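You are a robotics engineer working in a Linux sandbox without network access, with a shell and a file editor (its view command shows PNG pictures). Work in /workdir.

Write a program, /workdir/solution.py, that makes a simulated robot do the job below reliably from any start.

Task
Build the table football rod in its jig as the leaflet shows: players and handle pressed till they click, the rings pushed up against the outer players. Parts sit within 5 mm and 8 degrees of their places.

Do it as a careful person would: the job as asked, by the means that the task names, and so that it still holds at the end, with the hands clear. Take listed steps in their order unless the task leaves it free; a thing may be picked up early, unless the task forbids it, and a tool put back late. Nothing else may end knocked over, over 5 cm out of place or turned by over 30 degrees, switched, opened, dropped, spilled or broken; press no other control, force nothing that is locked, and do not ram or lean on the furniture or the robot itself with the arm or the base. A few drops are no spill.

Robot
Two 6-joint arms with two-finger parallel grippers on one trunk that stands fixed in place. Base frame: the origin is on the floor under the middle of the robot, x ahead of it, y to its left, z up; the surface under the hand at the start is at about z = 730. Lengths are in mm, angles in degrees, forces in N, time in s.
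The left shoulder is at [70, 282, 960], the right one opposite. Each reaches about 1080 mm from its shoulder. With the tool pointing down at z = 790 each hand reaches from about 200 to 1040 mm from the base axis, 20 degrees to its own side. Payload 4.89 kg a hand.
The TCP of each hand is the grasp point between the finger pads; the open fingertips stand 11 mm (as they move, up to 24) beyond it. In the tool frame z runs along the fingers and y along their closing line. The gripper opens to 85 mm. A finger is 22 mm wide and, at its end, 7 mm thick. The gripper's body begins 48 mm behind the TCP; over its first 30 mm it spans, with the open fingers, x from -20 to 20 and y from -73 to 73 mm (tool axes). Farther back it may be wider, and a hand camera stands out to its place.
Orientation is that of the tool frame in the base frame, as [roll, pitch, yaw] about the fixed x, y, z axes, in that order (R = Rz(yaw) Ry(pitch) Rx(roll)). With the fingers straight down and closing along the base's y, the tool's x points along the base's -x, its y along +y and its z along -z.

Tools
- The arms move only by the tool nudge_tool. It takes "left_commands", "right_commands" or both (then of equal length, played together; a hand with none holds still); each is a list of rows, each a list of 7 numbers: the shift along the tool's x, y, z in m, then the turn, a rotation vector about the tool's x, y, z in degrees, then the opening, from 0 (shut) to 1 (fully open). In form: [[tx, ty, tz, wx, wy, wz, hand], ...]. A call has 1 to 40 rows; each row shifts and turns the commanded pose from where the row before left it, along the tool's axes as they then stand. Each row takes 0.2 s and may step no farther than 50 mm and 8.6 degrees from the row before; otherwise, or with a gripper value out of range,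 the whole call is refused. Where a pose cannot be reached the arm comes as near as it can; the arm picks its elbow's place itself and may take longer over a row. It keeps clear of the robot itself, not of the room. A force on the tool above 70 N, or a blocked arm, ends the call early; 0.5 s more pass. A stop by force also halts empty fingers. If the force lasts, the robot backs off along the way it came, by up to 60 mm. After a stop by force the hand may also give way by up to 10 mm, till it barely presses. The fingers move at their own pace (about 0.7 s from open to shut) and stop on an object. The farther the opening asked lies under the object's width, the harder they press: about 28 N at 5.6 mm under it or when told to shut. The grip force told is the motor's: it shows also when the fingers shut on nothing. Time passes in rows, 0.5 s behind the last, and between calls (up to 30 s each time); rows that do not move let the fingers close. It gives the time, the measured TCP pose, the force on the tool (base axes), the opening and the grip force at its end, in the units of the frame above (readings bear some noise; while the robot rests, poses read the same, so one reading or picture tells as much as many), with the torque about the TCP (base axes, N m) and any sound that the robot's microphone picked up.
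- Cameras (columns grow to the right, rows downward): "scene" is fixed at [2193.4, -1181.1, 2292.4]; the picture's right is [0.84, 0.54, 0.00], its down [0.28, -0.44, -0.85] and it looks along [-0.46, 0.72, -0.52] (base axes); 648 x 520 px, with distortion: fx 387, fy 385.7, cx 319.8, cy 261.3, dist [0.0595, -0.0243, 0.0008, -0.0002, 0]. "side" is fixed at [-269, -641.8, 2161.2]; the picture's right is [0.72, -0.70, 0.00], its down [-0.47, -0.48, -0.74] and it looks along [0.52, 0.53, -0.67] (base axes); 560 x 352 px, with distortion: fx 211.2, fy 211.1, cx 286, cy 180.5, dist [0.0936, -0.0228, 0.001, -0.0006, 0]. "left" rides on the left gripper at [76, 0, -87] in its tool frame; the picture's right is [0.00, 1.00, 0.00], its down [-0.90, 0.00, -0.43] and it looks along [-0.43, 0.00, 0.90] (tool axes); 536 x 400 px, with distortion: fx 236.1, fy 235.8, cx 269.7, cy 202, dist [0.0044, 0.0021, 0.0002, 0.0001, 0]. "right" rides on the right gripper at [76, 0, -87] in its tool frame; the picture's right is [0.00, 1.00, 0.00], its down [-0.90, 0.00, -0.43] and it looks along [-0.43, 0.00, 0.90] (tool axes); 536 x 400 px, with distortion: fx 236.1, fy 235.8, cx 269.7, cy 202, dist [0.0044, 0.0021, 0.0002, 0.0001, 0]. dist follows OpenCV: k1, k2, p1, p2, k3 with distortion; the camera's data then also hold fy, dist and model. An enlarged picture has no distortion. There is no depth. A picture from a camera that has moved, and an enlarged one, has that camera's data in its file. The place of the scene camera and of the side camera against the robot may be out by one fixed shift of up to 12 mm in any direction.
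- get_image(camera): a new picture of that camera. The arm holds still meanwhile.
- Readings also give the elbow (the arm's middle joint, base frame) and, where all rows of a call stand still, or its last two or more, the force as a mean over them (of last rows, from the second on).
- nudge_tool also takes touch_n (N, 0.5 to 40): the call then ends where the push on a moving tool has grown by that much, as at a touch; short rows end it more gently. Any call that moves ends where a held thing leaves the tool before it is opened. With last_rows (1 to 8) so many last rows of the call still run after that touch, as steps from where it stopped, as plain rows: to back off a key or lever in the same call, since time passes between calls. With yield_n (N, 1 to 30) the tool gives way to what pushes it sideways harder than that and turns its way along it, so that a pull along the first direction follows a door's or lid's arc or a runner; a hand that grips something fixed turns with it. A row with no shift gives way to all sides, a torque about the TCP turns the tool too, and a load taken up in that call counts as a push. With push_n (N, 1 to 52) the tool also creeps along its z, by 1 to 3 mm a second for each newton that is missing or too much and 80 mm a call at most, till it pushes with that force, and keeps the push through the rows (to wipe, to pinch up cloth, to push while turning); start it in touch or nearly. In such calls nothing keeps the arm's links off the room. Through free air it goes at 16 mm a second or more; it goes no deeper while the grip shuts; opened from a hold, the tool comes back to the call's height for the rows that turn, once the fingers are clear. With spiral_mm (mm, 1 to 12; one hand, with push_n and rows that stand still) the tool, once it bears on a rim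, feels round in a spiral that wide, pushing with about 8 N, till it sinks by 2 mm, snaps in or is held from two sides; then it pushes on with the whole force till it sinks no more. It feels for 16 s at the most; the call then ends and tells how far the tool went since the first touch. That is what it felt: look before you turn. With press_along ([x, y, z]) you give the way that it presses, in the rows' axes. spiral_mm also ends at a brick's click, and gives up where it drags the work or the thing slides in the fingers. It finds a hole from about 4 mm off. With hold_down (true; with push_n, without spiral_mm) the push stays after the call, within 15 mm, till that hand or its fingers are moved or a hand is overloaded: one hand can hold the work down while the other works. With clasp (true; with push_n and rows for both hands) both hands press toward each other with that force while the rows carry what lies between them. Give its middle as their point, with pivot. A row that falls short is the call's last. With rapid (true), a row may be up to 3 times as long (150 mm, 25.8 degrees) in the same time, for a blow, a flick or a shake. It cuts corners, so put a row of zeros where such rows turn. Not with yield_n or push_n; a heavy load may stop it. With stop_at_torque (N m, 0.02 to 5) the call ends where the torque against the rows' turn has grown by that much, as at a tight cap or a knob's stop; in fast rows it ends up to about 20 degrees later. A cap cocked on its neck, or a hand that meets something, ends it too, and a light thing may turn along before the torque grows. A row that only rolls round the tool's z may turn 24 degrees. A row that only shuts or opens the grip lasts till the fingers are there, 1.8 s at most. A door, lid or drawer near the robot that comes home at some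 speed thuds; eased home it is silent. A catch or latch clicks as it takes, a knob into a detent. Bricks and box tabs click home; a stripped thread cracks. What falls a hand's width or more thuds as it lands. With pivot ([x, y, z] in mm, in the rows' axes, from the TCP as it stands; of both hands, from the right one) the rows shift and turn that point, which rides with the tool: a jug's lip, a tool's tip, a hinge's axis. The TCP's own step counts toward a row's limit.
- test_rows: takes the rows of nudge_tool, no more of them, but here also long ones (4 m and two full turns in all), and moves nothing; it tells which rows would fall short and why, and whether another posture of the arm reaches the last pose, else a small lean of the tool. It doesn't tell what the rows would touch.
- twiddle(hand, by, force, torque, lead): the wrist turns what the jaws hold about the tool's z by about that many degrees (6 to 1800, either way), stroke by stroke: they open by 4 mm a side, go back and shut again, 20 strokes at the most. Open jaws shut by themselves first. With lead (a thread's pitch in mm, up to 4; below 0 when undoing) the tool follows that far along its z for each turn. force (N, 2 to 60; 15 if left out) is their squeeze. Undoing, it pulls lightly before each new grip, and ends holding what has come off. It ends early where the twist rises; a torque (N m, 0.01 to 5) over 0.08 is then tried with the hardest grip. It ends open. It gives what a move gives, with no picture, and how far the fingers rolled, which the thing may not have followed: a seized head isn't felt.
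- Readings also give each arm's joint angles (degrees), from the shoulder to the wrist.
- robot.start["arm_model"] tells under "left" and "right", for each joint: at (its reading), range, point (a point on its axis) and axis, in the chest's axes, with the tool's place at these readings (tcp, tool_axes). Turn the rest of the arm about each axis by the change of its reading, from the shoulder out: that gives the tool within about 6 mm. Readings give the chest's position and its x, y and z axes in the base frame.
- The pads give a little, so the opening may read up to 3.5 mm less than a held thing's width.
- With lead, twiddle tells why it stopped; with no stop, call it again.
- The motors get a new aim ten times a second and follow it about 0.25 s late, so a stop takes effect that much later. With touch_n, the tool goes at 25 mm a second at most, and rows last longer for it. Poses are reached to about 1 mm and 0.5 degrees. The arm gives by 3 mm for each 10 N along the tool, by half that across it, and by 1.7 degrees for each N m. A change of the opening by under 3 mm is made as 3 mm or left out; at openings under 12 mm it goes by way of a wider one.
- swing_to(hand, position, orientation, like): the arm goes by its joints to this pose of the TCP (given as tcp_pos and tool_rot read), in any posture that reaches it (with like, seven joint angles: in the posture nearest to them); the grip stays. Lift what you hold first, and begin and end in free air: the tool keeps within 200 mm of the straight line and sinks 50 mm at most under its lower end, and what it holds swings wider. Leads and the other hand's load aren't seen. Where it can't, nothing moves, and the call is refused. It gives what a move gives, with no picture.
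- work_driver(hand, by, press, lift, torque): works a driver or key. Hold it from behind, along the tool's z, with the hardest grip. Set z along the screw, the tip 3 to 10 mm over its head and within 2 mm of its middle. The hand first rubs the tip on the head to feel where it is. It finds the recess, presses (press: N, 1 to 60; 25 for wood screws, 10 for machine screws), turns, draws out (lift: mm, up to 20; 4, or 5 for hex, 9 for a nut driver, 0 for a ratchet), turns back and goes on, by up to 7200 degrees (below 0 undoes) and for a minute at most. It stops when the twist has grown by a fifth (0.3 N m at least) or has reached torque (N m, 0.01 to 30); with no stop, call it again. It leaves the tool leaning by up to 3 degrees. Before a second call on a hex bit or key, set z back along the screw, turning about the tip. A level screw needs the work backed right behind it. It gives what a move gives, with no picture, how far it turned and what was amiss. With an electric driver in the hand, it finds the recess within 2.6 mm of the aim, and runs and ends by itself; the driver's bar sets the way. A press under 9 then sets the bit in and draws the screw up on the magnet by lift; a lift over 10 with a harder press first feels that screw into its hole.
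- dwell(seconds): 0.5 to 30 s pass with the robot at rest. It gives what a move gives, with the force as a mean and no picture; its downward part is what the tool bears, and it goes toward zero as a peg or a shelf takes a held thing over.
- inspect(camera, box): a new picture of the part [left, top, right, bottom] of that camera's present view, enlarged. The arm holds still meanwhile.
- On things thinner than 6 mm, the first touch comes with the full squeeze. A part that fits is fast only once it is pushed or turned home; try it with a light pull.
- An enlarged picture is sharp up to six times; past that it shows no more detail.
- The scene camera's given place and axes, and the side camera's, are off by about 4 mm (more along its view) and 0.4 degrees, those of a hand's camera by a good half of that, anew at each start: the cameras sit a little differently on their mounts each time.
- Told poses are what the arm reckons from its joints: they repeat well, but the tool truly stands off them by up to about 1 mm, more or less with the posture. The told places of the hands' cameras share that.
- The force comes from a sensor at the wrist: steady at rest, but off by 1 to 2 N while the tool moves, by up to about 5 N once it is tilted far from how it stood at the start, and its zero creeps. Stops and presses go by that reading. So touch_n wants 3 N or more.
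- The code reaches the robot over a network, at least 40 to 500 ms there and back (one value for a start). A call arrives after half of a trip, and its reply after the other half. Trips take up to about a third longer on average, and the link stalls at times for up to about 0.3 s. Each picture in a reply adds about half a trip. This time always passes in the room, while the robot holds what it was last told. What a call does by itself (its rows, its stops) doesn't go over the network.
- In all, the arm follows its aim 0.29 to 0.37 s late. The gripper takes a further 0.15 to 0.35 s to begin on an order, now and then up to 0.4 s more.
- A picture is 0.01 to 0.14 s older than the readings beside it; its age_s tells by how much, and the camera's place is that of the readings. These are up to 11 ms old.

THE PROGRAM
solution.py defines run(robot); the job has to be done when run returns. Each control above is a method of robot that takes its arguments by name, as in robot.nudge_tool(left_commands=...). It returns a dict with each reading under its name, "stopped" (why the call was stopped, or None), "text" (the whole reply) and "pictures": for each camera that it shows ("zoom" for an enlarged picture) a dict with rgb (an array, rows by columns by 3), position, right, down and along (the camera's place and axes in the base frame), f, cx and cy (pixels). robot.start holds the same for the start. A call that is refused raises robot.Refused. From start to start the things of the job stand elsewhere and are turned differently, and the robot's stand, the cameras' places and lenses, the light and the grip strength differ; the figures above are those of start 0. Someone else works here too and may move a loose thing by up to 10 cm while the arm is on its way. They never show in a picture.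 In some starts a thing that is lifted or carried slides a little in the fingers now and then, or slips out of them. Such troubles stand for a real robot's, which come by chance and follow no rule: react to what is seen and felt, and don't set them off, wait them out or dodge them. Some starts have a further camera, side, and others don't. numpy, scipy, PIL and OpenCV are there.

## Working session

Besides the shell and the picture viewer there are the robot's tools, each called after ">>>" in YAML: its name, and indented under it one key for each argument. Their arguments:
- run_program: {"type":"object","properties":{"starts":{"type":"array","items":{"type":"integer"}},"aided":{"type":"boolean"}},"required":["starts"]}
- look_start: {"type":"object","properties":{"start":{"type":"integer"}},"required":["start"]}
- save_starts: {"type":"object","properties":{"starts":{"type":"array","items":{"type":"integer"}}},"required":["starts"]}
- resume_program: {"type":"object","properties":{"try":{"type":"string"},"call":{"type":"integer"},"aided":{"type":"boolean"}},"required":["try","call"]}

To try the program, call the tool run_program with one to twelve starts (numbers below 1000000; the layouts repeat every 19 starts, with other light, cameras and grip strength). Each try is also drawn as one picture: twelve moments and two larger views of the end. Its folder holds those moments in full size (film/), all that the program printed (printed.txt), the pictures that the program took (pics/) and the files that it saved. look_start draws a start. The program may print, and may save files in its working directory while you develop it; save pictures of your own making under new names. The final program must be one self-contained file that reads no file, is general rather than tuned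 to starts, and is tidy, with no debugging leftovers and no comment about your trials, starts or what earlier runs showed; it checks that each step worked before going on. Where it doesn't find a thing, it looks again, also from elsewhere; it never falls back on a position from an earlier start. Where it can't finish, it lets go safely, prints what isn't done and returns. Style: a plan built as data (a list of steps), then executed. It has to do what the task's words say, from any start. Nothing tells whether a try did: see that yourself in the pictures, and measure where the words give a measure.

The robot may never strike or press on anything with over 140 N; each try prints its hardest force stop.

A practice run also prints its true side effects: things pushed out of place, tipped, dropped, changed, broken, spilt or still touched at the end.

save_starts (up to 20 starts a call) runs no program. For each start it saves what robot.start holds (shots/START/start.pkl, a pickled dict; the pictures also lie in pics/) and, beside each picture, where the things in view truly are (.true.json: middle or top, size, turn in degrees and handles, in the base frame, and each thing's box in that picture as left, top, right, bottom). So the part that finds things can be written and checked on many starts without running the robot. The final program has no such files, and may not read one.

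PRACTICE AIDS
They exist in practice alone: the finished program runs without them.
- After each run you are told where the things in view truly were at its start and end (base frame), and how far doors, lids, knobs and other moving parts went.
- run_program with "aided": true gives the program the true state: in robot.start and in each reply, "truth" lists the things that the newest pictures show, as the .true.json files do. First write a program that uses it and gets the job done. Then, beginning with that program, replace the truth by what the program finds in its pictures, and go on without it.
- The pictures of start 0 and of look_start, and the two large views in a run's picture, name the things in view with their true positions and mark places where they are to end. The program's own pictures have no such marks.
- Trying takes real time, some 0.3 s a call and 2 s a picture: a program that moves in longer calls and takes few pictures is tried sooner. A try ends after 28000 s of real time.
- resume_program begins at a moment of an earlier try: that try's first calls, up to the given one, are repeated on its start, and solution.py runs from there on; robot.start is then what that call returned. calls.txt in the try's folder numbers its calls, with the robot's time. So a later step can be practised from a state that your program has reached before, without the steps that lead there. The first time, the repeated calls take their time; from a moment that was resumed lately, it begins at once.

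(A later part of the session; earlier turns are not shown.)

>>> run_program:
  starts: [700,701,702,703,704,705,706,707,708,709]

```text
start 700: the program ran to its end; ended at 906 s after 495 calls; force stops 0; side effects: none; picture: runs/064_start700/film.png
truly, at the start (base frame, mm): player back shell middle [439.0, 405.0, 739.0], turned -140.0 degrees; player back shell middle [383.0, -166.0, 739.0], turned 33.0 degrees; player back shell middle [420.0, -322.0, 739.0], turned 63.0 degrees; football rod middle [681.0, -30.0, 758.0], turned 0.0 degrees; spacer middle [622.0, 124.0, 749.0], turned 0.0 degrees; buffer middle [622.0, -24.0, 751.0], turned 91.0 degrees; spacer middle [622.0, 199.0, 749.0], turned 0.0 degrees; buffer middle [622.0, -89.0, 751.0], turned -90.0 degrees; bearing middle [622.0, 55.0, 753.0], turned 180.0 degrees; player front shell middle [441.0, 298.0, 737.0], turned 91.0 degrees; player front shell middle [371.0, 84.0, 737.0], turned 52.0 degrees; player front shell middle [483.0, -515.0, 737.0], turned -37.0 degrees; rod handle middle [622.0, -205.0, 750.0], turned -2.0 degrees; leaflet middle [814.0, -95.0, 863.0], turned -92.0 degrees
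truly, at the end (base frame, mm): player back shell middle [505.0, 199.0, 770.0], turned -90.0 degrees; player back shell middle [506.0, 11.0, 770.0], turned -90.0 degrees; player back shell middle [507.0, -180.0, 770.0], turned -90.0 degrees; football rod middle [525.0, -23.0, 775.0], turned -180.0 degrees; spacer middle [526.0, -203.0, 774.0], turned -180.0 degrees; buffer middle [524.0, 242.0, 774.0], turned -2.0 degrees; spacer middle [524.0, 222.0, 774.0], turned 0.0 degrees; buffer middle [526.0, -223.0, 774.0], turned -180.0 degrees; bearing middle [526.0, -247.0, 774.0], turned -180.0 degrees; player front shell middle [505.0, 199.0, 782.0], turned -90.0 degrees; player front shell middle [506.0, 11.0, 782.0], turned -90.0 degrees; player front shell middle [507.0, -180.0, 782.0], turned -90.0 degrees; rod handle middle [527.0, -323.0, 774.0], turned 0.0 degrees; wash nozzle middle [420.0, -840.0, 746.0], turned -90.0 degrees; wash nozzle middle [480.0, -840.0, 746.0], turned -90.0 degrees; wash nozzle middle [540.0, -840.0, 746.0], turned -90.0 degrees
Trouble in 'lay the middle back shell': the back shell slipped out of the fingers
Trouble in 'lay the middle front shell': the front shell slipped out of the fingers
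The rod is built.

start 701: the program ran to its end; ended at 970 s after 582 calls; force stops 0; side effects: none; picture: runs/064_start701/film.png
truly, at the start (base frame, mm): player back shell middle [543.0, 272.0, 739.0], turned -101.0 degrees; player back shell middle [542.0, -304.0, 739.0], turned 79.0 degrees; player back shell middle [622.0, -455.0, 739.0], turned -13.0 degrees; football rod middle [781.0, -80.0, 758.0], turned 0.0 degrees; spacer middle [722.0, 74.0, 749.0], turned 0.0 degrees; buffer middle [722.0, -74.0, 751.0], turned 91.0 degrees; spacer middle [722.0, 149.0, 749.0], turned 0.0 degrees; buffer middle [722.0, -139.0, 751.0], turned -90.0 degrees; bearing middle [722.0, 5.0, 753.0], turned 180.0 degrees; player front shell middle [714.0, 279.0, 737.0], turned -17.0 degrees; player front shell middle [476.0, 152.0, 737.0], turned 164.0 degrees; player front shell middle [514.0, -465.0, 737.0], turned 49.0 degrees; rod handle middle [722.0, -255.0, 750.0], turned -2.0 degrees; leaflet middle [969.0, -119.0, 863.0], turned -87.0 degrees
truly, at the end (base frame, mm): player back shell middle [607.0, 149.0, 770.0], turned -90.0 degrees; player back shell middle [606.0, -39.0, 770.0], turned -90.0 degrees; player back shell middle [605.0, -230.0, 770.0], turned -90.0 degrees; football rod middle [625.0, -73.0, 775.0], turned 180.0 degrees; spacer middle [624.0, -253.0, 774.0], turned 0.0 degrees; buffer middle [626.0, 192.0, 774.0], turned 179.0 degrees; spacer middle [626.0, 172.0, 774.0], turned 2.0 degrees; buffer middle [624.0, -273.0, 774.0], turned 0.0 degrees; bearing middle [624.0, -297.0, 774.0], turned 0.0 degrees; player front shell middle [607.0, 149.0, 782.0], turned -90.0 degrees; player front shell middle [606.0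, -39.0, 782.0], turned -90.0 degrees; player front shell middle [605.0, -230.0, 782.0], turned -90.0 degrees; rod handle middle [623.0, -373.0, 774.0], turned 0.0 degrees
Trouble in 'thread the left buffer': the buffer does not go onto the rod
Trouble in 'thread the right spacer': the spacer does not go onto the rod
The rod is built.

start 702: the program ran to its end; ended at 936 s after 518 calls; force stops 0; side effects: none; picture: runs/064_start702/film.png
truly, at the start (base frame, mm): player back shell middle [370.0, 328.0, 739.0], turned 141.0 degrees; player back shell middle [348.0, -118.0, 739.0], turned 53.0 degrees; player back shell middle [538.0, -396.0, 739.0], turned 177.0 degrees; football rod middle [681.0, -30.0, 758.0], turned 0.0 degrees; spacer middle [622.0, 124.0, 749.0], turned 0.0 degrees; buffer middle [622.0, -24.0, 751.0], turned 91.0 degrees; spacer middle [622.0, 199.0, 749.0], turned 0.0 degrees; buffer middle [622.0, -89.0, 751.0], turned -90.0 degrees; bearing middle [622.0, 55.0, 753.0], turned 180.0 degrees; player front shell middle [513.0, 325.0, 737.0], turned 60.0 degrees; player front shell middle [365.0, 105.0, 737.0], turned -4.0 degrees; player front shell middle [318.0, -324.0, 737.0], turned -13.0 degrees; rod handle middle [622.0, -205.0, 750.0], turned -2.0 degrees; leaflet middle [869.0, -17.0, 863.0], turned -90.0 degrees
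truly, at the end (base frame, mm): player back shell middle [506.0, 199.0, 770.0], turned -90.0 degrees; player back shell middle [506.0, 11.0, 770.0], turned -90.0 degrees; player back shell middle [507.0, -181.0, 770.0], turned -90.0 degrees; football rod middle [526.0, -24.0, 775.0], turned -180.0 degrees; spacer middle [526.0, -204.0, 774.0], turned -180.0 degrees; buffer middle [525.0, 243.0, 774.0], turned -2.0 degrees; spacer middle [525.0, 223.0, 774.0], turned -2.0 degrees; buffer middle [526.0, -224.0, 774.0], turned -180.0 degrees; bearing middle [526.0, -248.0, 774.0], turned -180.0 degrees; player front shell middle [506.0, 199.0, 782.0], turned -90.0 degrees; player front shell middle [506.0, 11.0, 782.0], turned -90.0 degrees; player front shell middle [507.0, -181.0, 782.0], turned -90.0 degrees; rod handle middle [526.0, -324.0, 774.0], turned 0.0 degrees; wash nozzle middle [420.0, -840.0, 746.0], turned -90.0 degrees; wash nozzle middle [480.0, -840.0, 746.0], turned -90.0 degrees; wash nozzle middle [540.0, -840.0, 746.0], turned -90.0 degrees
Trouble in 'put the handle on': the handle slipped out of the fingers
Trouble in 'put the handle on': no hand could take the handle where it lay
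Trouble in 'put the handle on': no hand could take the handle where it lay
The rod is built.

start 703: the program ran to its end; ended at 720 s after 397 calls; force stops 0; side effects: none; picture: runs/064_start703/film.png
truly, at the start (base frame, mm): player back shell middle [520.0, 353.0, 739.0], turned -62.0 degrees; player back shell middle [617.0, -378.0, 739.0], turned -135.0 degrees; player back shell middle [499.0, -356.0, 739.0], turned 172.0 degrees; football rod middle [781.0, -80.0, 758.0], turned 0.0 degrees; spacer middle [722.0, 74.0, 749.0], turned 0.0 degrees; buffer middle [722.0, -74.0, 751.0], turned 91.0 degrees; spacer middle [722.0, 149.0, 749.0], turned 0.0 degrees; buffer middle [722.0, -139.0, 751.0], turned -90.0 degrees; bearing middle [722.0, 5.0, 753.0], turned 180.0 degrees; player front shell middle [658.0, 320.0, 737.0], turned 35.0 degrees; player front shell middle [468.0, -1.0, 737.0], turned 134.0 degrees; player front shell middle [548.0, -565.0, 737.0], turned -18.0 degrees; rod handle middle [722.0, -255.0, 750.0], turned -2.0 degrees
truly, at the end (base frame, mm): player back shell middle [605.0, 149.0, 770.0], turned -90.0 degrees; player back shell middle [607.0, -230.0, 770.0], turned -90.0 degrees; player back shell middle [606.0, -39.0, 770.0], turned -90.0 degrees; football rod middle [625.0, -73.0, 775.0], turned -180.0 degrees; spacer middle [626.0, -253.0, 774.0], turned 180.0 degrees; buffer middle [624.0, 193.0, 774.0], turned 0.0 degrees; spacer middle [624.0, 173.0, 774.0], turned 0.0 degrees; buffer middle [626.0, -273.0, 774.0], turned -180.0 degrees; bearing middle [626.0, -297.0, 774.0], turned -180.0 degrees; player front shell middle [605.0, 149.0, 782.0], turned -90.0 degrees; player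 front shell middle [606.0, -40.0, 782.0], turned -90.0 degrees; player front shell middle [607.0, -230.0, 782.0], turned -90.0 degrees; rod handle middle [627.0, -373.0, 774.0], turned 180.0 degrees
The rod is built.

start 704: the program ran to its end; ended at 738 s after 390 calls; force stops 0; side effects: none; picture: runs/064_start704/film.png
truly, at the start (base frame, mm): player back shell middle [395.0, 318.0, 739.0], turned -118.0 degrees; player back shell middle [344.0, -220.0, 739.0], turned -4.0 degrees; player back shell middle [558.0, -427.0, 739.0], turned 103.0 degrees; football rod middle [631.0, -80.0, 758.0], turned 0.0 degrees; spacer middle [572.0, 74.0, 749.0], turned 0.0 degrees; buffer middle [572.0, -74.0, 751.0], turned 91.0 degrees; spacer middle [572.0, 149.0, 749.0], turned 0.0 degrees; buffer middle [572.0, -139.0, 751.0], turned -90.0 degrees; bearing middle [572.0, 5.0, 753.0], turned 180.0 degrees; player front shell middle [325.0, 133.0, 737.0], turned 11.0 degrees; player front shell middle [307.0, -75.0, 737.0], turned -1.0 degrees; player front shell middle [323.0, -465.0, 737.0], turned 11.0 degrees; rod handle middle [572.0, -255.0, 750.0], turned -2.0 degrees; leaflet middle [770.0, -185.0, 863.0], turned -92.0 degrees; nail bag middle [1105.0, -215.0, 1175.0], turned 172.0 degrees; paper coaster middle [1075.0, 475.0, 1051.0], turned 180.0 degrees
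truly, at the end (base frame, mm): player back shell middle [455.0, 149.0, 770.0], turned -90.0 degrees; player back shell middle [456.0, -39.0, 770.0], turned -90.0 degrees; player back shell middle [456.0, -230.0, 770.0], turned -90.0 degrees; football rod middle [475.0, -73.0, 775.0], turned -180.0 degrees; spacer middle [475.0, -253.0, 774.0], turned -180.0 degrees; buffer middle [474.0, 192.0, 774.0], turned 179.0 degrees; spacer middle [474.0, 172.0, 774.0], turned 115.0 degrees; buffer middle [475.0, -273.0, 774.0], turned -180.0 degrees; bearing middle [475.0, -297.0, 774.0], turned -180.0 degrees; player front shell middle [455.0, 149.0, 782.0], turned -90.0 degrees; player front shell middle [456.0, -39.0, 782.0], turned -90.0 degrees; player front shell middle [456.0, -230.0, 782.0], turned -90.0 degrees; rod handle middle [476.0, -373.0, 774.0], turned 3.0 degrees; wash nozzle middle [370.0, -890.0, 746.0], turned -90.0 degrees; wash nozzle middle [430.0, -890.0, 746.0], turned -90.0 degrees; wash nozzle middle [490.0, -890.0, 746.0], turned -90.0 degrees
The rod is built.

start 705: the program ran to its end; ended at 811 s after 416 calls; force stops 0; side effects: none; picture: runs/064_start705/film.png
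truly, at the start (base frame, mm): player back shell middle [625.0, 392.0, 739.0], turned -97.0 degrees; player back shell middle [368.0, -32.0, 739.0], turned -180.0 degrees; player back shell middle [522.0, -351.0, 739.0], turned 146.0 degrees; football rod middle [681.0, -30.0, 758.0], turned 0.0 degrees; spacer middle [622.0, 124.0, 749.0], turned 0.0 degrees; buffer middle [622.0, -24.0, 751.0], turned 91.0 degrees; spacer middle [622.0, 199.0, 749.0], turned 0.0 degrees; buffer middle [622.0, -89.0, 751.0], turned -90.0 degrees; bearing middle [622.0, 55.0, 753.0], turned 180.0 degrees; player front shell middle [383.0, 187.0, 737.0], turned 148.0 degrees; player front shell middle [425.0, 291.0, 737.0], turned 88.0 degrees; player front shell middle [576.0, -498.0, 737.0], turned 107.0 degrees; rod handle middle [622.0, -205.0, 750.0], turned -2.0 degrees; leaflet middle [879.0, 87.0, 863.0], turned -88.0 degrees
truly, at the end (base frame, mm): player back shell middle [507.0, 199.0, 770.0], turned -90.0 degrees; player back shell middle [507.0, 11.0, 770.0], turned -90.0 degrees; player back shell middle [507.0, -180.0, 770.0], turned -90.0 degrees; football rod middle [526.0, -23.0, 775.0], turned -180.0 degrees; spacer middle [526.0, -203.0, 774.0], turned 0.0 degrees; buffer middle [525.0, 242.0, 774.0], turned 7.0 degrees; spacer middle [526.0, 222.0, 774.0], turned 2.0 degrees; buffer middle [526.0, -223.0, 774.0], turned 1.0 degrees; bearing middle [526.0, -247.0, 774.0], turned 0.0 degrees; player front shell middle [507.0, 11.0, 782.0], turned -90.0 degrees; player front shell middle [507.0, 199.0, 782.0], turned -90.0 degrees; player front shell middle [507.0, -180.0, 782.0], turned -90.0 degrees; rod handle middle [526.0, -323.0, 774.0], turned 0.0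 degrees; wash nozzle middle [420.0, -840.0, 746.0], turned -90.0 degrees; wash nozzle middle [480.0, -840.0, 746.0], turned -90.0 degrees; wash nozzle middle [540.0, -840.0, 746.0], turned -90.0 degrees
The rod is built.

start 706: the program ran to its end; ended at 663 s after 394 calls; force stops 0; side effects: none; picture: runs/064_start706/film.png
truly, at the start (base frame, mm): player back shell middle [709.0, 383.0, 739.0], turned 150.0 degrees; player back shell middle [477.0, -302.0, 739.0], turned -173.0 degrees; player back shell middle [446.0, -98.0, 739.0], turned -174.0 degrees; football rod middle [731.0, -30.0, 758.0], turned 0.0 degrees; spacer middle [672.0, 124.0, 749.0], turned 0.0 degrees; buffer middle [672.0, -24.0, 751.0], turned 91.0 degrees; spacer middle [672.0, 199.0, 749.0], turned 0.0 degrees; buffer middle [672.0, -89.0, 751.0], turned -90.0 degrees; bearing middle [672.0, 55.0, 753.0], turned 180.0 degrees; player front shell middle [425.0, 69.0, 737.0], turned 19.0 degrees; player front shell middle [444.0, 337.0, 737.0], turned 147.0 degrees; player front shell middle [543.0, -477.0, 737.0], turned -62.0 degrees; rod handle middle [672.0, -205.0, 750.0], turned -2.0 degrees
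truly, at the end (base frame, mm): player back shell middle [556.0, 199.0, 770.0], turned -90.0 degrees; player back shell middle [557.0, -180.0, 770.0], turned -90.0 degrees; player back shell middle [556.0, 11.0, 770.0], turned -90.0 degrees; football rod middle [575.0, -23.0, 775.0], turned -180.0 degrees; spacer middle [576.0, -203.0, 774.0], turned 0.0 degrees; buffer middle [575.0, 242.0, 774.0], turned 177.0 degrees; spacer middle [575.0, 222.0, 774.0], turned 1.0 degrees; buffer middle [576.0, -223.0, 774.0], turned 177.0 degrees; bearing middle [576.0, -247.0, 774.0], turned 0.0 degrees; player front shell middle [556.0, 10.0, 782.0], turned -90.0 degrees; player front shell middle [556.0, 199.0, 782.0], turned -90.0 degrees; player front shell middle [557.0, -179.0, 782.0], turned -90.0 degrees; rod handle middle [576.0, -323.0, 774.0], turned 1.0 degrees; wash nozzle middle [470.0, -840.0, 746.0], turned -90.0 degrees; wash nozzle middle [530.0, -840.0, 746.0], turned -90.0 degrees
The rod is built.

start 707: the program ran to its end; ended at 610 s after 387 calls; force stops 0; side effects: none; picture: runs/064_start707/film.png
truly, at the start (base frame, mm): player back shell middle [506.0, 353.0, 739.0], turned -69.0 degrees; player back shell middle [465.0, -185.0, 739.0], turned 160.0 degrees; player back shell middle [544.0, -400.0, 739.0], turned -169.0 degrees; football rod middle [781.0, -80.0, 758.0], turned 0.0 degrees; spacer middle [722.0, 74.0, 749.0], turned 0.0 degrees; buffer middle [722.0, -74.0, 751.0], turned 91.0 degrees; spacer middle [722.0, 149.0, 749.0], turned 0.0 degrees; buffer middle [722.0, -139.0, 751.0], turned -90.0 degrees; bearing middle [722.0, 5.0, 753.0], turned 180.0 degrees; player front shell middle [462.0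, 145.0, 737.0], turned 150.0 degrees; player front shell middle [478.0, -32.0, 737.0], turned -171.0 degrees; player front shell middle [584.0, -560.0, 737.0], turned -125.0 degrees; rod handle middle [722.0, -255.0, 750.0], turned -2.0 degrees
truly, at the end (base frame, mm): player back shell middle [606.0, 149.0, 770.0], turned -90.0 degrees; player back shell middle [607.0, -39.0, 770.0], turned -90.0 degrees; player back shell middle [606.0, -230.0, 770.0], turned -90.0 degrees; football rod middle [625.0, -73.0, 775.0], turned -180.0 degrees; spacer middle [626.0, -253.0, 774.0], turned -180.0 degrees; buffer middle [625.0, 192.0, 774.0], turned -3.0 degrees; spacer middle [625.0, 172.0, 774.0], turned 178.0 degrees; buffer middle [626.0, -273.0, 774.0], turned 180.0 degrees; bearing middle [626.0, -297.0, 774.0], turned 180.0 degrees; player front shell middle [606.0, 149.0, 782.0], turned -90.0 degrees; player front shell middle [607.0, -40.0, 782.0], turned -90.0 degrees; player front shell middle [606.0, -230.0, 782.0], turned -90.0 degrees; rod handle middle [626.0, -373.0, 774.0], turned 1.0 degrees
The rod is built.

start 708: the program ran to its end; ended at 912 s after 454 calls; force stops 0; side effects: none; picture: runs/064_start708/film.png
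truly, at the start (base frame, mm): player back shell middle [522.0, 232.0, 739.0], turned 36.0 degrees; player back shell middle [465.0, -347.0, 739.0], turned 140.0 degrees; player back shell middle [674.0, -445.0, 739.0], turned -119.0 degrees; football rod middle [781.0, -130.0, 758.0], turned 0.0 degrees; spacer middle [721.0, 24.0, 749.0], turned 0.0 degrees; buffer middle [722.0, -124.0, 751.0], turned 91.0 degrees; spacer middle [722.0, 99.0, 749.0], turned 0.0 degrees; buffer middle [722.0, -189.0, 751.0], turned -90.0 degrees; bearing middle [722.0, -45.0, 753.0], turned 180.0 degrees; player front shell middle [663.0, 246.0, 737.0], turned -24.0 degrees; player front shell middle [461.0, 65.0, 737.0], turned 16.0 degrees; player front shell middle [589.0, -583.0, 737.0], turned -75.0 degrees; rod handle middle [722.0, -305.0, 750.0], turned -2.0 degrees; leaflet middle [991.0, -14.0, 863.0], turned -88.0 degrees
truly, at the end (base frame, mm): player back shell middle [607.0, 99.0, 770.0], turned -90.0 degrees; player back shell middle [606.0, -89.0, 770.0], turned -90.0 degrees; player back shell middle [606.0, -280.0, 770.0], turned -90.0 degrees; football rod middle [625.0, -123.0, 775.0], turned 180.0 degrees; spacer middle [625.0, -303.0, 774.0], turned 0.0 degrees; buffer middle [625.0, 143.0, 774.0], turned 180.0 degrees; spacer middle [626.0, 123.0, 774.0], turned 179.0 degrees; buffer middle [625.0, -323.0, 774.0], turned 0.0 degrees; bearing middle [625.0, -347.0, 774.0], turned 0.0 degrees; player front shell middle [607.0, 99.0, 782.0], turned -90.0 degrees; player front shell middle [606.0, -90.0, 782.0], turned -90.0 degrees; player front shell middle [606.0, -280.0, 782.0], turned -90.0 degrees; rod handle middle [625.0, -423.0, 774.0], turned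 0.0 degrees
Trouble in 'lay the left back shell': the back shell slipped out of the fingers
The rod is built.

start 709: the program ran to its end; ended at 801 s after 458 calls; force stops 0; side effects: none; picture: runs/064_start709/film.png
truly, at the start (base frame, mm): player back shell middle [302.0, 150.0, 739.0], turned 177.0 degrees; player back shell middle [415.0, -384.0, 739.0], turned 107.0 degrees; player back shell middle [273.0, -308.0, 739.0], turned -136.0 degrees; football rod middle [581.0, -130.0, 758.0], turned 0.0 degrees; spacer middle [521.0, 24.0, 749.0], turned 0.0 degrees; buffer middle [522.0, -124.0, 751.0], turned 91.0 degrees; spacer middle [521.0, 99.0, 749.0], turned 0.0 degrees; buffer middle [522.0, -189.0, 751.0], turned -90.0 degrees; bearing middle [522.0, -45.0, 753.0], turned -180.0 degrees; player front shell middle [407.0, 254.0, 737.0], turned -60.0 degrees; player front shell middle [478.0, 167.0, 737.0], turned -98.0 degrees; player front shell middle [299.0, -511.0, 737.0], turned -131.0 degrees; rod handle middle [522.0, -305.0, 750.0], turned -2.0 degrees; leaflet middle [784.0, -111.0, 863.0], turned -93.0 degrees; nail bag middle [1055.0, -265.0, 1175.0], turned 172.0 degrees
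truly, at the end (base frame, mm): player back shell middle [407.0, 99.0, 770.0], turned -90.0 degrees; player back shell middle [407.0, -279.0, 770.0], turned -90.0 degrees; player back shell middle [406.0, -89.0, 770.0], turned -90.0 degrees; football rod middle [426.0, -123.0, 775.0], turned -180.0 degrees; spacer middle [426.0, -303.0, 774.0], turned 0.0 degrees; buffer middle [425.0, 143.0, 774.0], turned -1.0 degrees; spacer middle [425.0, 123.0, 774.0], turned -1.0 degrees; buffer middle [426.0, -323.0, 774.0], turned 0.0 degrees; bearing middle [426.0, -347.0, 774.0], turned 0.0 degrees; player front shell middle [407.0, 99.0, 782.0], turned -90.0 degrees; player front shell middle [406.0, -89.0, 782.0], turned -90.0 degrees; player front shell middle [407.0, -279.0, 782.0], turned -90.0 degrees; rod handle middle [426.0, -423.0, 774.0], turned 0.0 degrees
Trouble in 'thread the bearing': the bearing slipped out of the fingers
The rod is built.
```

View /workdir/runs/064_start702/film.png

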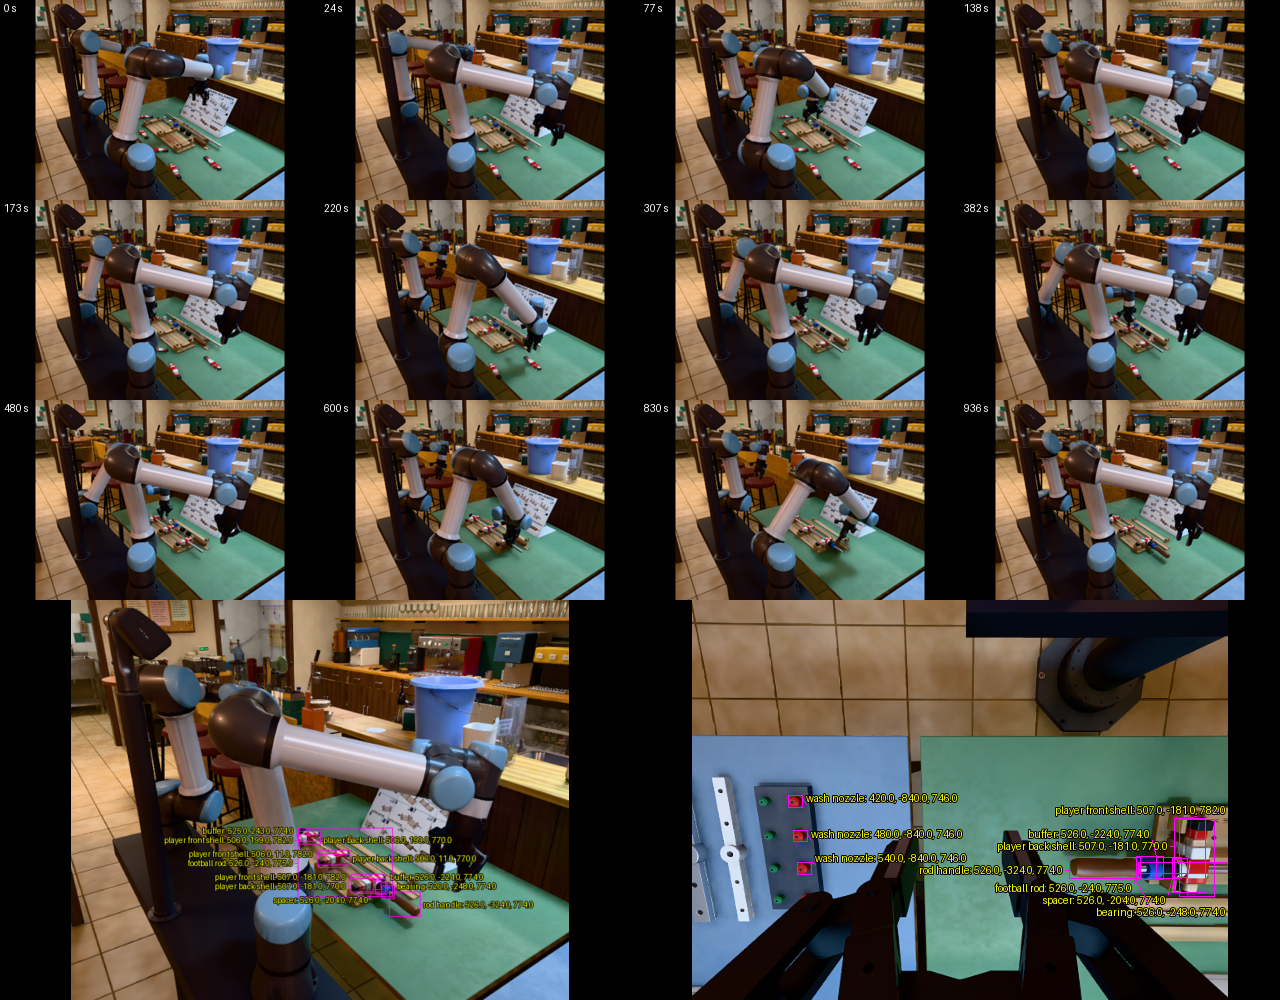

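View /workdir/runs/064_start701/film.png

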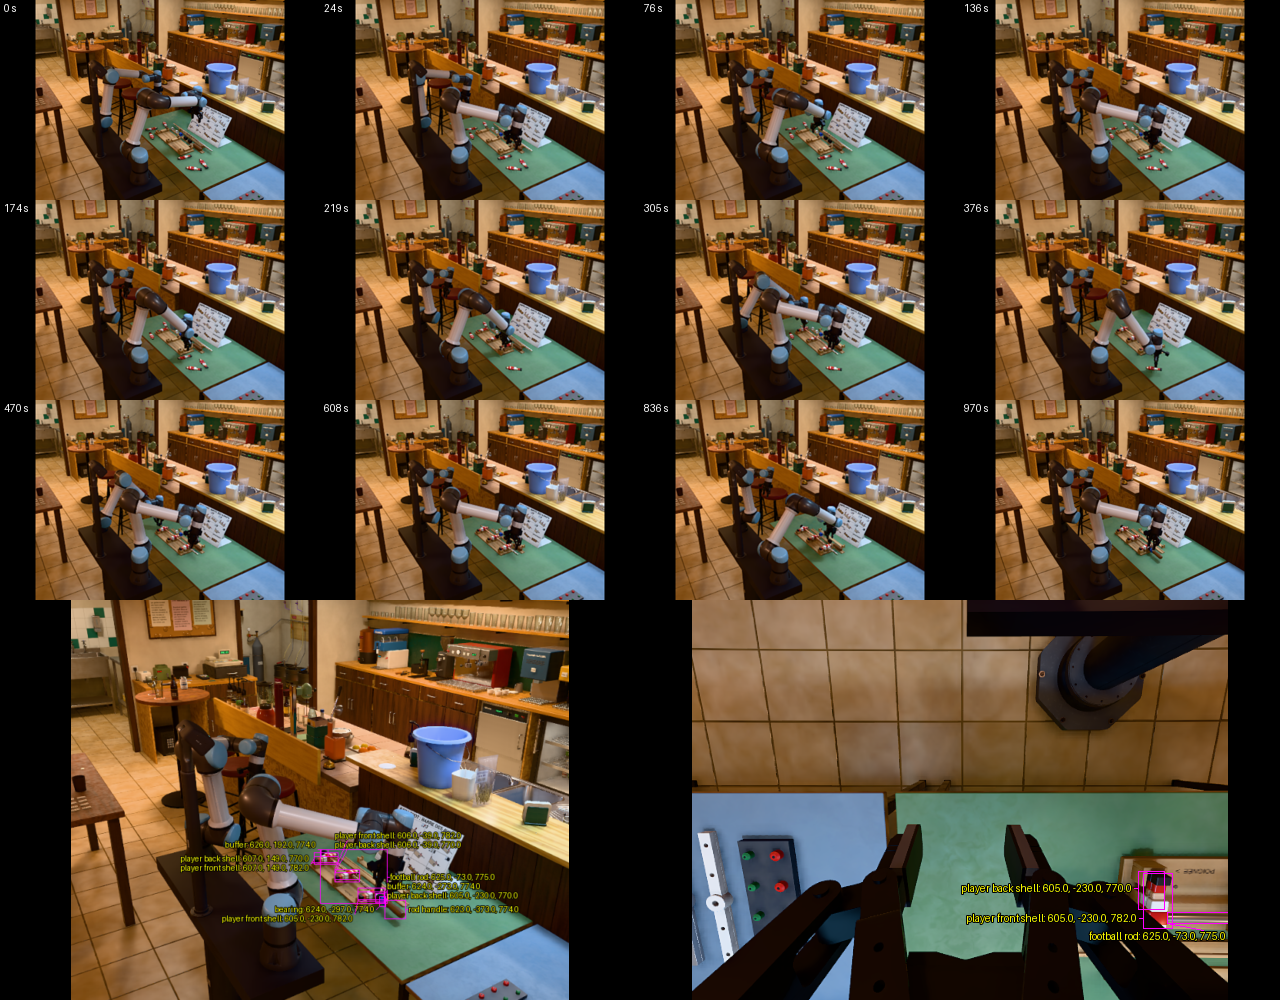

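```bash
cd /workdir && sed -n 1,420p solution.py
```

```text
"""Builds the table football rod in its jig.

PLAN, at the end of the file, lists the leaflet's steps; `run` carries them out one by one. Things are spotted by their
colours in the hand cameras' pictures and measured by matching their edges. Lengths are in mm, angles in degrees and
forces in N; a pose is a 4x4 matrix, in the base frame unless said otherwise.
"""

from collections import defaultdict
from dataclasses import dataclass
from functools import cached_property, lru_cache
from itertools import islice, product

import cv2
import numpy as np
from scipy.spatial.transform import Rotation

TABLE = 730.0
BOARD, PEDESTAL, AXIS = 12.0, 31.0, 45.0    # heights in the jig
NESTS = (190, 0, -190)                      # along the jig, from left to right
GROOVE = 20.0                               # from a shell's origin toward its head
COLLARS = 35.0                              # from the rod's middle to the middle between its collars


# ------------------------------------------------------------------ poses

def frame(shift=(0, 0, 0), turn=(0, 0, 0)):
    """A 4x4 pose from a shift (mm) and a rotation vector (degrees)."""
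    pose = np.eye(4)
    pose[:3, :3] = cv2.Rodrigues(np.radians(np.asarray(turn, float)))[0]
    pose[:3, 3] = shift
    return pose


def level(position, yaw=0.0):
    return frame(position, (0, 0, yaw))


def tool_pose(position, yaw=0.0, tilt=0.0):
    """Fingers down and the camera looking toward `yaw`; a positive tilt swings the camera in over the fingers."""
    return level(position, yaw) @ frame(turn=(0, 180 + tilt, 0))


def raised(pose, by):
    return frame((0, 0, by)) @ pose


def backed(tool, by):
    """The tool drawn back along its fingers."""
    return tool @ frame((0, 0, -by))


def inverse(pose):
    return np.linalg.inv(pose)


def carry(pose, points):
    return np.asarray(points, float) @ pose[:3, :3].T + pose[:3, 3]


def turn_of(pose):
    return Rotation.from_matrix(pose[:3, :3]).as_rotvec(degrees=True)


def yaw_of(pose):
    return np.degrees(np.arctan2(-pose[0, 1], pose[1, 1]))


def angle(a, b):
    return np.degrees(np.arccos(np.clip(dot(a, b), -1, 1)))


def distance(a, b):
    return np.linalg.norm(a[:3, 3] - b[:3, 3])


def slight(change, size):
    """Whether a change of pose is under so many mm and degrees."""
    return max(np.linalg.norm(change[:3, 3]), np.linalg.norm(turn_of(change))) < size


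def lying(pose, along, height, yaw):
    """Spreads in a part's own axes for doubts along the table, in height and about the vertical."""
    up = pose[2, :3] ** 2
    return np.sqrt(np.r_[along ** 2 * (1 - up) + height ** 2 * up, yaw ** 2 * up])


def unit(vectors):
    return vectors / np.maximum(np.linalg.norm(vectors, axis=-1, keepdims=True), 1e-9)


def dot(a, b):
    return (a * b).sum(-1)


# ------------------------------------------------------------------ shapes

class Shape:
    """Short edges to match in pictures, and the solids that hide things or stand in their way."""

    def __init__(self, contrast=0.1):
        self.contrast = contrast          # the step in log colour that its edges are sure to make
        self.edges = np.zeros((0, 14))    # both ends, the normals of both faces, rounding, shows as a crease
        self.solids = np.zeros((0, 7))    # low corner, high corner, largest radius about x

    def edge(self, a, b, normals, rounding=0.0, crease=False, piece=8.0):
        cuts = np.linspace(a, b, max(1, round(np.linalg.norm(np.subtract(b, a)) / piece)) + 1)
        pieces = [np.r_[p, q, normals[0], normals[1], rounding, crease] for p, q in zip(cuts, cuts[1:])]
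        self.edges = np.vstack([self.edges, *pieces])

    def solid(self, low, high, radius=np.inf):
        self.solids = np.vstack([self.solids, np.r_[low, high, radius]])
        return self

    def box(self, xs, ys, zs, rounding, creases=False, piece=8.0):
        low, high = np.array([sorted(xs), sorted(ys), sorted(zs)], float).T
        inner, axes = (low + rounding, high - rounding), np.eye(3)
        for i, j in ((1, 2), (0, 2), (0, 1)):
            for si, sj in ((0, 0), (0, 1), (1, 0), (1, 1)):
                a, b = inner[0].copy(), inner[1].copy()
                a[i] = b[i] = inner[si][i]
                a[j] = b[j] = inner[sj][j]
                self.edge(a, b, (axes[i] * (2 * si - 1), axes[j] * (2 * sj - 1)), rounding, creases, piece)
        return self.solid(low + 0.3 * (1 + rounding), high - 0.3 * (1 + rounding))

    def mark(self, corners):
        """A flat, upward-facing polygon of another colour."""
        for a, b in zip(corners, np.roll(corners, -1, axis=0)):
            self.edge(a, b, ((0, 0, 1), (0, 0, 1)), crease=True)
        return self

    def dot_mark(self, centre, radius):
        angles = np.arange(8) * np.pi / 4
        return self.mark(centre + 1.04 * radius * np.stack([np.cos(angles), np.sin(angles), 0 * angles], 1))

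    def lathe(self, profile, creases=(), piece=8.0, sides=36):
        """A body turned about x; the profile's (x, radius) points run over the outside from low x to high x."""
        angles = np.arange(sides + 1) * 2 * np.pi / sides
        spokes = np.stack([0 * angles, np.cos(angles), np.sin(angles)], 1) * 2 / (1 + np.cos(np.pi / sides))
        middles, axis, faces = unit(spokes[1:] + spokes[:-1]), np.eye(3)[0], []
        for (x0, r0), (x1, r1) in zip(profile, profile[1:]):
            faces.append(unit(middles * (x1 - x0) - axis * (r1 - r0)))
            if x1 - x0 > 1.5:
                self.solid((x0 + 0.01, -r0, -r0), (x1 - 0.01, r0, r0), min(r0, r1) - 0.4)
                for k in range(sides):
                    self.edge(axis * x0 + spokes[k] * r0, axis * x1 + spokes[k] * r1,
                              (faces[-1][k - 1], faces[-1][k]), piece=piece)
        for n, (x, r) in enumerate(profile[1:-1]):
            for k in range(sides):
                self.edge(axis * x + spokes[k] * r, axis * x + spokes[k + 1] * r,
                          (faces[n][k], faces[n + 1][k]), crease=n + 1 in creases)
        return self

    def outline(self, eye):
        """Both ends of the edges that show from the eye."""
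        a, b, first, second = (self.edges[:, k:k + 3] for k in (0, 3, 6, 9))
        sight = unit(eye - (a + b) / 2)
        facing = np.stack([dot(first, sight), dot(second, sight)])
        shown = (facing.prod(0) < 0) | ((facing.min(0) > 0.1) & (self.edges[:, 13] > 0))
        outward = unit(np.cross(b - a, sight))
        outward *= (np.sign(dot(outward, first + second)) * self.edges[:, 12])[:, None]
        return np.stack([a + outward, b + outward])[:, shown]

    def points(self):
        """Points all over it, just under its skin."""
        return (self.edges[:, :3] - 1.5 * unit(self.edges[:, 6:9] + self.edges[:, 9:12]))[::3]

    def cuts(self, starts, ends):
        """Which of the straight stretches pass through a solid."""
        start, ray = starts[:, None], (ends - starts)[:, None] + 1e-9
        low, high = (self.solids[:, :3] - start) / ray, (self.solids[:, 3:6] - start) / ray
        enter = np.maximum(np.minimum(low, high).max(-1), 0)
        leave = np.minimum(np.maximum(low, high).min(-1), 1)
        start, ray = start[..., 1:], ray[..., 1:]
        nearest = np.clip(-dot(start, ray) / dot(ray, ray), enter, leave)
        off_axis = np.linalg.norm(start + nearest[..., None] * ray, axis=-1)
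        return ((enter < leave) & (off_axis < self.solids[:, 6])).any(1)


def blocked(starts, ends, things):
    """Which stretches pass through one of the things."""
    hit = np.zeros(len(starts), bool)
    for thing in things:
        hit |= thing.kind.shape.cuts(carry(inverse(thing.pose), starts), carry(inverse(thing.pose), ends))
    return hit


def clear(points, way, things):
    """Whether points that ride with the tool get along the way without touching one of the things."""
    stations = [carry(pose, points) for pose in way]
    return not any(blocked(a, b, things).any() for a, b in zip(stations, stations[1:]))


def fingertip(opening):
    """How far the fingertips stand beyond the TCP."""
    return float(np.interp(opening, [0, 25, 35, 51, 70, 85], [24.1, 24.0, 23.5, 21.0, 16.5, 11.3]))


def gripper_shape(opening):
    shape, tip, pad = Shape(), fingertip(opening), opening / 2
    for x, ys, zs in ((12, (pad - 0.5, pad + 9), (tip - 45, tip + 0.5)),
                      (12, (pad, pad + 15), (tip - 45, tip - 12)),
                      (15, (pad, pad + 23), (-60, tip - 30)),
                      (21, (pad, pad + 33), (-60, tip - 42)),
                      (21, (pad / 2, max(pad + 33, 60)), (-60, min(tip - 58, -40)))):
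        shape.solid((-x, ys[0], zs[0]), (x, ys[1], zs[1])).solid((-x, -ys[1], zs[0]), (x, -ys[0], zs[1]))
    return shape.solid((-21, -60, -80), (21, 60, -48)).solid((-38, -70, -140), (38, 70, -72))


@lru_cache
def hand_points(opening):
    """Points all over the leading faces of the gripper, its camera and the wrist."""
    boxes = gripper_shape(opening).solid((38, -30, -140), (105, 30, -70)).solid((-60, -60, -260), (60, 60, -140)).solids
    return np.array([(x, y, box[5]) for box in boxes
                     for x in np.linspace(box[0], box[3], int(box[3] - box[0]) // 9 + 2)
                     for y in np.linspace(box[1], box[4], int(box[4] - box[1]) // 9 + 2)])


def leaflet_shape():
    """A tent card; the origin lies at the middle of its front foot."""
    shape = Shape()
    for z in range(0, 265, 15):
        shape.solid((0.364 * z - 3, -215, z), (196 - 0.364 * z, 215, z + 15))
    return shape


def jig_shape():
    """x runs toward the players' heads and y to the left, from the table under the middle player."""
    shape = Shape().box((-75, 69.5), (-224.8, 224.8), (0, BOARD), 0.7, piece=16)
    for y in NESTS:
        shape.box((-20.1, 42.6), (y - 16.25, y + 16.25), (2, PEDESTAL), 0.1, creases=True, piece=11)
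        for back, end, mouth, half in ((-71.2, -64.6, -36.6, 12.85), (69.3, 65, 45.9, 11)):
            shape.box((end, back), (y - half - 6.9, y + half + 6.9), (2, 40), 0.7, piece=12)
            for side in (-1, 1):
                shape.box((end, mouth), (y + side * half, y + side * (half + 6.9)), (2, 40), 0.7, piece=12)
    for x, y in product((-20.4, 54.6), (-125, 125)):
        shape.dot_mark((x, y, BOARD + 0.8), 4)
    shape.solid((99, -290, 0), (134, 208, 4))     # the rings' channel
    shape.solid((158, -220, 0), (194, 140, 4))    # the rod's stand, and its posts
    return shape.solid((158, 128, 0), (194, 142, 27)).solid((158, -222, 0), (194, -208, 27))


def shell_shape(front):
    """x runs from the boot to the head; the origin lies under the foot of the shirt."""
    shape, cuts = Shape(), (-63.2, -47.75, -31.85, -20, 0, 43, 64.7)
    halves, roundings = (11.9, 9.9, 10.5, 14, 17.05, 9.5), (1.3, 2, 2.1, 2.4, 3.1, 3)
    depths = (12.7, 8.9, 9.1, 14, 14, 9.4) if front else (9.4, 8.9, 8.6, 14, 14, 8.8)
    for xs, half, depth, rounding in zip(zip(cuts, cuts[1:]), halves, depths, roundings):
        shape.box(xs, (-half, half), (0, depth) if front else (14 - depth, 14), rounding, piece=7)
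    x, _, z = shape.edges[:, :3].T / 2 + shape.edges[:, 3:6].T / 2
    shape.edges = shape.edges[(np.abs(x - GROOVE) > 10) | ((z > 7) == front)]
    face, normal = (0, (0, 0, -1)) if front else (14, (0, 0, 1))
    for x in (GROOVE - 8.3, GROOVE + 8.3):
        shape.edge((x, -14, face), (x, 14, face), (normal, normal), crease=True)
    if front:
        return shape.mark([(23.85, -14.5, 14.1), (31, -14.5, 14.1), (31, 14.5, 14.1), (23.85, 14.5, 14.1)])
    return shape.dot_mark((-10.2, 0, 17), 2.3)


def ring_shape(bore, profile):
    first, last = profile[0][0], profile[-1][0]
    return Shape().lathe([(first + 1, bore), (first, bore), *profile, (last, bore), (last - 1, bore)],
                         creases=(1, 2, len(profile) + 1, len(profile) + 2), piece=5)


def bevelled(radius, half):
    return [(-half, radius - 0.75), (0.75 - half, radius), (half - 0.75, radius), (half, radius - 0.75)]


def rod_shape():
    """The collars lie toward -x."""
    shape = Shape(0.03).lathe([(-300, 0), (-300, 6.8), (-298, 8), (298, 8), (300, 6.8), (300, 0)], piece=12)
    for x in (-COLLARS - 19.25, -COLLARS + 19.25):
        shape.lathe([(x - 1, 8), (x - 1, 10.5), (x + 1, 10.5), (x + 1, 8)])
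    return shape


def tips_shape():
    """The rod's ends, for a close look. Its flanks mirror the table, which leaves a bright band along its top."""
    shape = Shape(0.03).lathe([(-298, 5.5), (-270, 5.5)], piece=5).lathe([(270, 5.5), (298, 5.5)], piece=5)
    shape.lathe([(-300, 0), (-300, 6.8), (-298, 8), (-270, 8)], piece=2.5)
    shape.lathe([(270, 8), (298, 8), (300, 6.8), (300, 0)], piece=2.5)
    shape.solids = shape.solids[:0]
    return shape


def handle_shape():
    """The mouth lies toward -x."""
    return Shape().lathe([(-49, 8.4), (-49.9, 8.4), (-49.9, 15), (-47, 16.2), (-41.6, 16.05), (-34, 13.6), (10, 16.15),
                          (25, 16.2), (40.5, 15.8), (47.4, 13.8), (49.9, 12.3), (49.9, 0)], creases=(1,), piece=6)


# ------------------------------------------------------------------ matching shapes to pictures

def ramp(value, low, high):
    return np.clip((value - low) / (high - low), 0, 1)


def colour_shares(rgb):
    """How much each pixel looks like each material (0 to 255), judged against the table's green so light cancels."""
    red, green, blue = np.moveaxis(np.log(cv2.GaussianBlur(np.float32(rgb), (0, 0), 0.7) + 8), -1, 0)
    table = (green - red > 0.15) & (green - blue > 0.03) & (green > np.log(45))
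    a, b, light = (value - (np.median(value[table]) if table.sum() > 500 else usual)
                   for value, usual in ((red - green, -0.35), (blue - green, -0.22), (green, np.log(135))))
    hue, shade = a + 0.33 * b, light - 1.1 * b    # both stay the same in a shadow
    brightest = light + np.maximum(np.maximum(a - 0.45, b - 0.25), 0)
    green = ramp(hue, 0.32, 0.18) * ramp(b, 0.3, 0.15)
    shares = {"green": green,
              "other": 1 - green,
              "red": ramp(hue, 0.75, 1.15) * ramp(light + a, -0.6, -0.2),
              "white": ramp(light + 2 * b, -0.1, 1.1) * ramp(hue, 0.1, 0.25) * ramp(hue, 0.9, 0.6),
              "black": ramp(brightest, -0.25, -0.65) * ramp(shade, -0.5, -0.9),
              "blue": ramp(b - a, 0.35, 0.65),
              "wood": ramp(hue, 0.2, 0.35) * ramp(hue, 1.1, 0.85) * ramp(shade, -0.5, -0.1),
              "brown": ramp(hue, 0.35, 0.5) * ramp(hue, 1.4, 1.1) * ramp(shade, 0.3, -0.4) * ramp(shade, -1.3, -0.9)}
    return {name: np.uint8(255 * share + 0.5) for name, share in shares.items()}


class Picture:
    """A hand camera's picture. `mount` is the camera's offset from its told place, shared by all its pictures."""

    def __init__(self, data, mount, gripper):
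        self.rgb = np.asarray(data["rgb"])
        self.told = frame(data["position"])
        axes = np.column_stack([data["right"], data["down"], data["along"]])
        self.told[:3, :3] = Rotation.from_matrix(axes).as_matrix()
        self.mount, self.gripper = mount, gripper
        self.focal = np.array([data["f"], data.get("fy", data["f"])], float)
        self.centre = np.array([data["cx"], data["cy"]], float)
        self.dist = data.get("dist", np.zeros(5))
        self.tone = cv2.GaussianBlur(np.log(np.float32(self.rgb) + 25), (0, 0), 0.7)

    @cached_property
    def plain_colours(self):
        return colour_shares(self.rgb)

    @cached_property
    def colours(self):
        return self.plain_colours

    @property
    def pose(self):
        return self.told @ self.mount

    def project(self, points):
        local = carry(inverse(self.pose), points)
        x, y = np.moveaxis(local[..., :2] / np.maximum(local[..., 2:], 1), -1, 0)
        k1, k2, p1, p2, k3 = self.dist
        r2 = np.minimum(x * x + y * y, 2.2)
        scale = 1 + r2 * (k1 + r2 * (k2 + r2 * k3))
        bent = np.stack([x * scale + 2 * p1 * x * y + p2 * (r2 + 2 * x * x),
                         y * scale + 2 * p2 * x * y + p1 * (r2 + 2 * y * y)], -1)
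        return self.centre + self.focal * bent

    def sees(self, points, hiders=()):
        pixels = self.project(points)
        seen = ((pixels > 2) & (pixels < np.array(self.rgb.shape[1::-1]) - 3)).all(-1)
        seen[seen] = ~blocked(points[seen], self.pose[:3, 3], [self.gripper, *hiders])
        return seen

    def fade(self, things, to):
        """Weakens the colours where the things show, and at the border."""
        weight = np.pad(np.ones(np.subtract(self.rgb.shape[:2], 2), np.float32), 1)
        for thing in things:
            for solid in thing.kind.shape.solids:
                corners = carry(thing.pose, list(product(*zip(solid[:3], solid[3:6]))))
                if carry(inverse(self.pose), corners)[:, 2].min() > 10:
                    cv2.fillConvexPoly(weight, cv2.convexHull(np.int32(self.project(corners))), to)
        self.colours = {colour: np.uint8(share * weight) for colour, share in self.colours.items()}

    @staticmethod
    def sample(image, pixels):
        flat = pixels.reshape(-1, pixels.shape[-2], 2).astype(np.float32)
        values = cv2.remap(image, flat, None, cv2.INTER_LINEAR, borderMode=cv2.BORDER_REPLICATE)
        return values.reshape(*pixels.shape[:-1], -1)

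    def share(self, colour, pixels, plain=False):
        """How much the pixels show a colour (0 to 1); with `plain`, as before any fading."""
        return np.float32(self.sample((self.plain_colours if plain else self.colours)[colour], pixels)[..., 0]) / 255

    def visible_edges(self, thing, hiders):
        a, b = carry(thing.pose, thing.kind.shape.outline(carry(inverse(thing.pose), self.pose[:3, 3])))
        hiders = [thing, *hiders]
        keep = self.sees(0.8 * a + 0.2 * b, hiders) & self.sees(0.2 * a + 0.8 * b, hiders)
        keep &= np.linalg.norm(self.project(a) - self.project(b), axis=1) > 1
        return a[keep], b[keep]

    def across_edges(self, a, b, pose, offsets, width):
        """The step in colour at offsets (mm) across each edge a-b, the size of a pixel there, and how the
        edge's offset changes with small moves of the shape at `pose` and of the camera."""
        middle, pa, pb = (a + b) / 2, self.project(a), self.project(b)
        normal = unit(pb - pa)[:, ::-1] * [1, -1]
        pixel = np.maximum(carry(inverse(self.pose), middle)[:, 2], 30) / self.focal[0]
        line = pa[:, None] + np.linspace(0.1, 0.9, 7)[:, None] * (pb - pa)[:, None]
        grid = line[:, :, None] + offsets[:, None] * (normal / pixel[:, None])[:, None, None]
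        reach = (np.maximum(0.7, width / pixel)[:, None] * normal)[:, None, None]
        step = (self.sample(self.tone, grid + reach) - self.sample(self.tone, grid - reach)).mean(1)
        moves = [about @ frame(d[:3], d[3:]) @ inverse(about)
                 for about, size in ((pose, 0.01), (self.pose, -0.01)) for d in np.eye(6) * size]
        shifts = [dot(self.project(carry(move, middle)) - self.project(middle), normal) * pixel for move in moves]
        return np.linalg.norm(step, axis=-1), pixel, np.stack(shifts, 1) / 0.01


def locate(pictures, kind, guess, loose, hiders=(), loose_mount=(0, 0, 0, 0, 0, 0)):
    """Matches a shape's edges, starting from a guess with the spreads `loose` (mm and degrees, in its own axes).

    Gives the pose and the share of edges that are borne out. With `loose_mount` it also corrects the camera's mount.
    """
    spread, state = np.r_[loose, loose_mount].astype(float), np.zeros(12)
    mount, chance = pictures[0].mount.copy(), np.random.default_rng(0)

    def apply():
        shift = state * spread
        pictures[0].mount[:] = mount @ frame(shift[6:9], shift[9:])
        return guess @ frame(shift[:3], shift[3:6])

    def measure(offsets, width):
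        pose = apply()
        edges = [(picture, *picture.visible_edges(Thing(kind, pose), hiders)) for picture in pictures]
        found = [picture.across_edges(a, b, pose, offsets, width) for picture, a, b in edges if len(a)]
        if sum(len(steps) for steps, _, _ in found) < 6:
```

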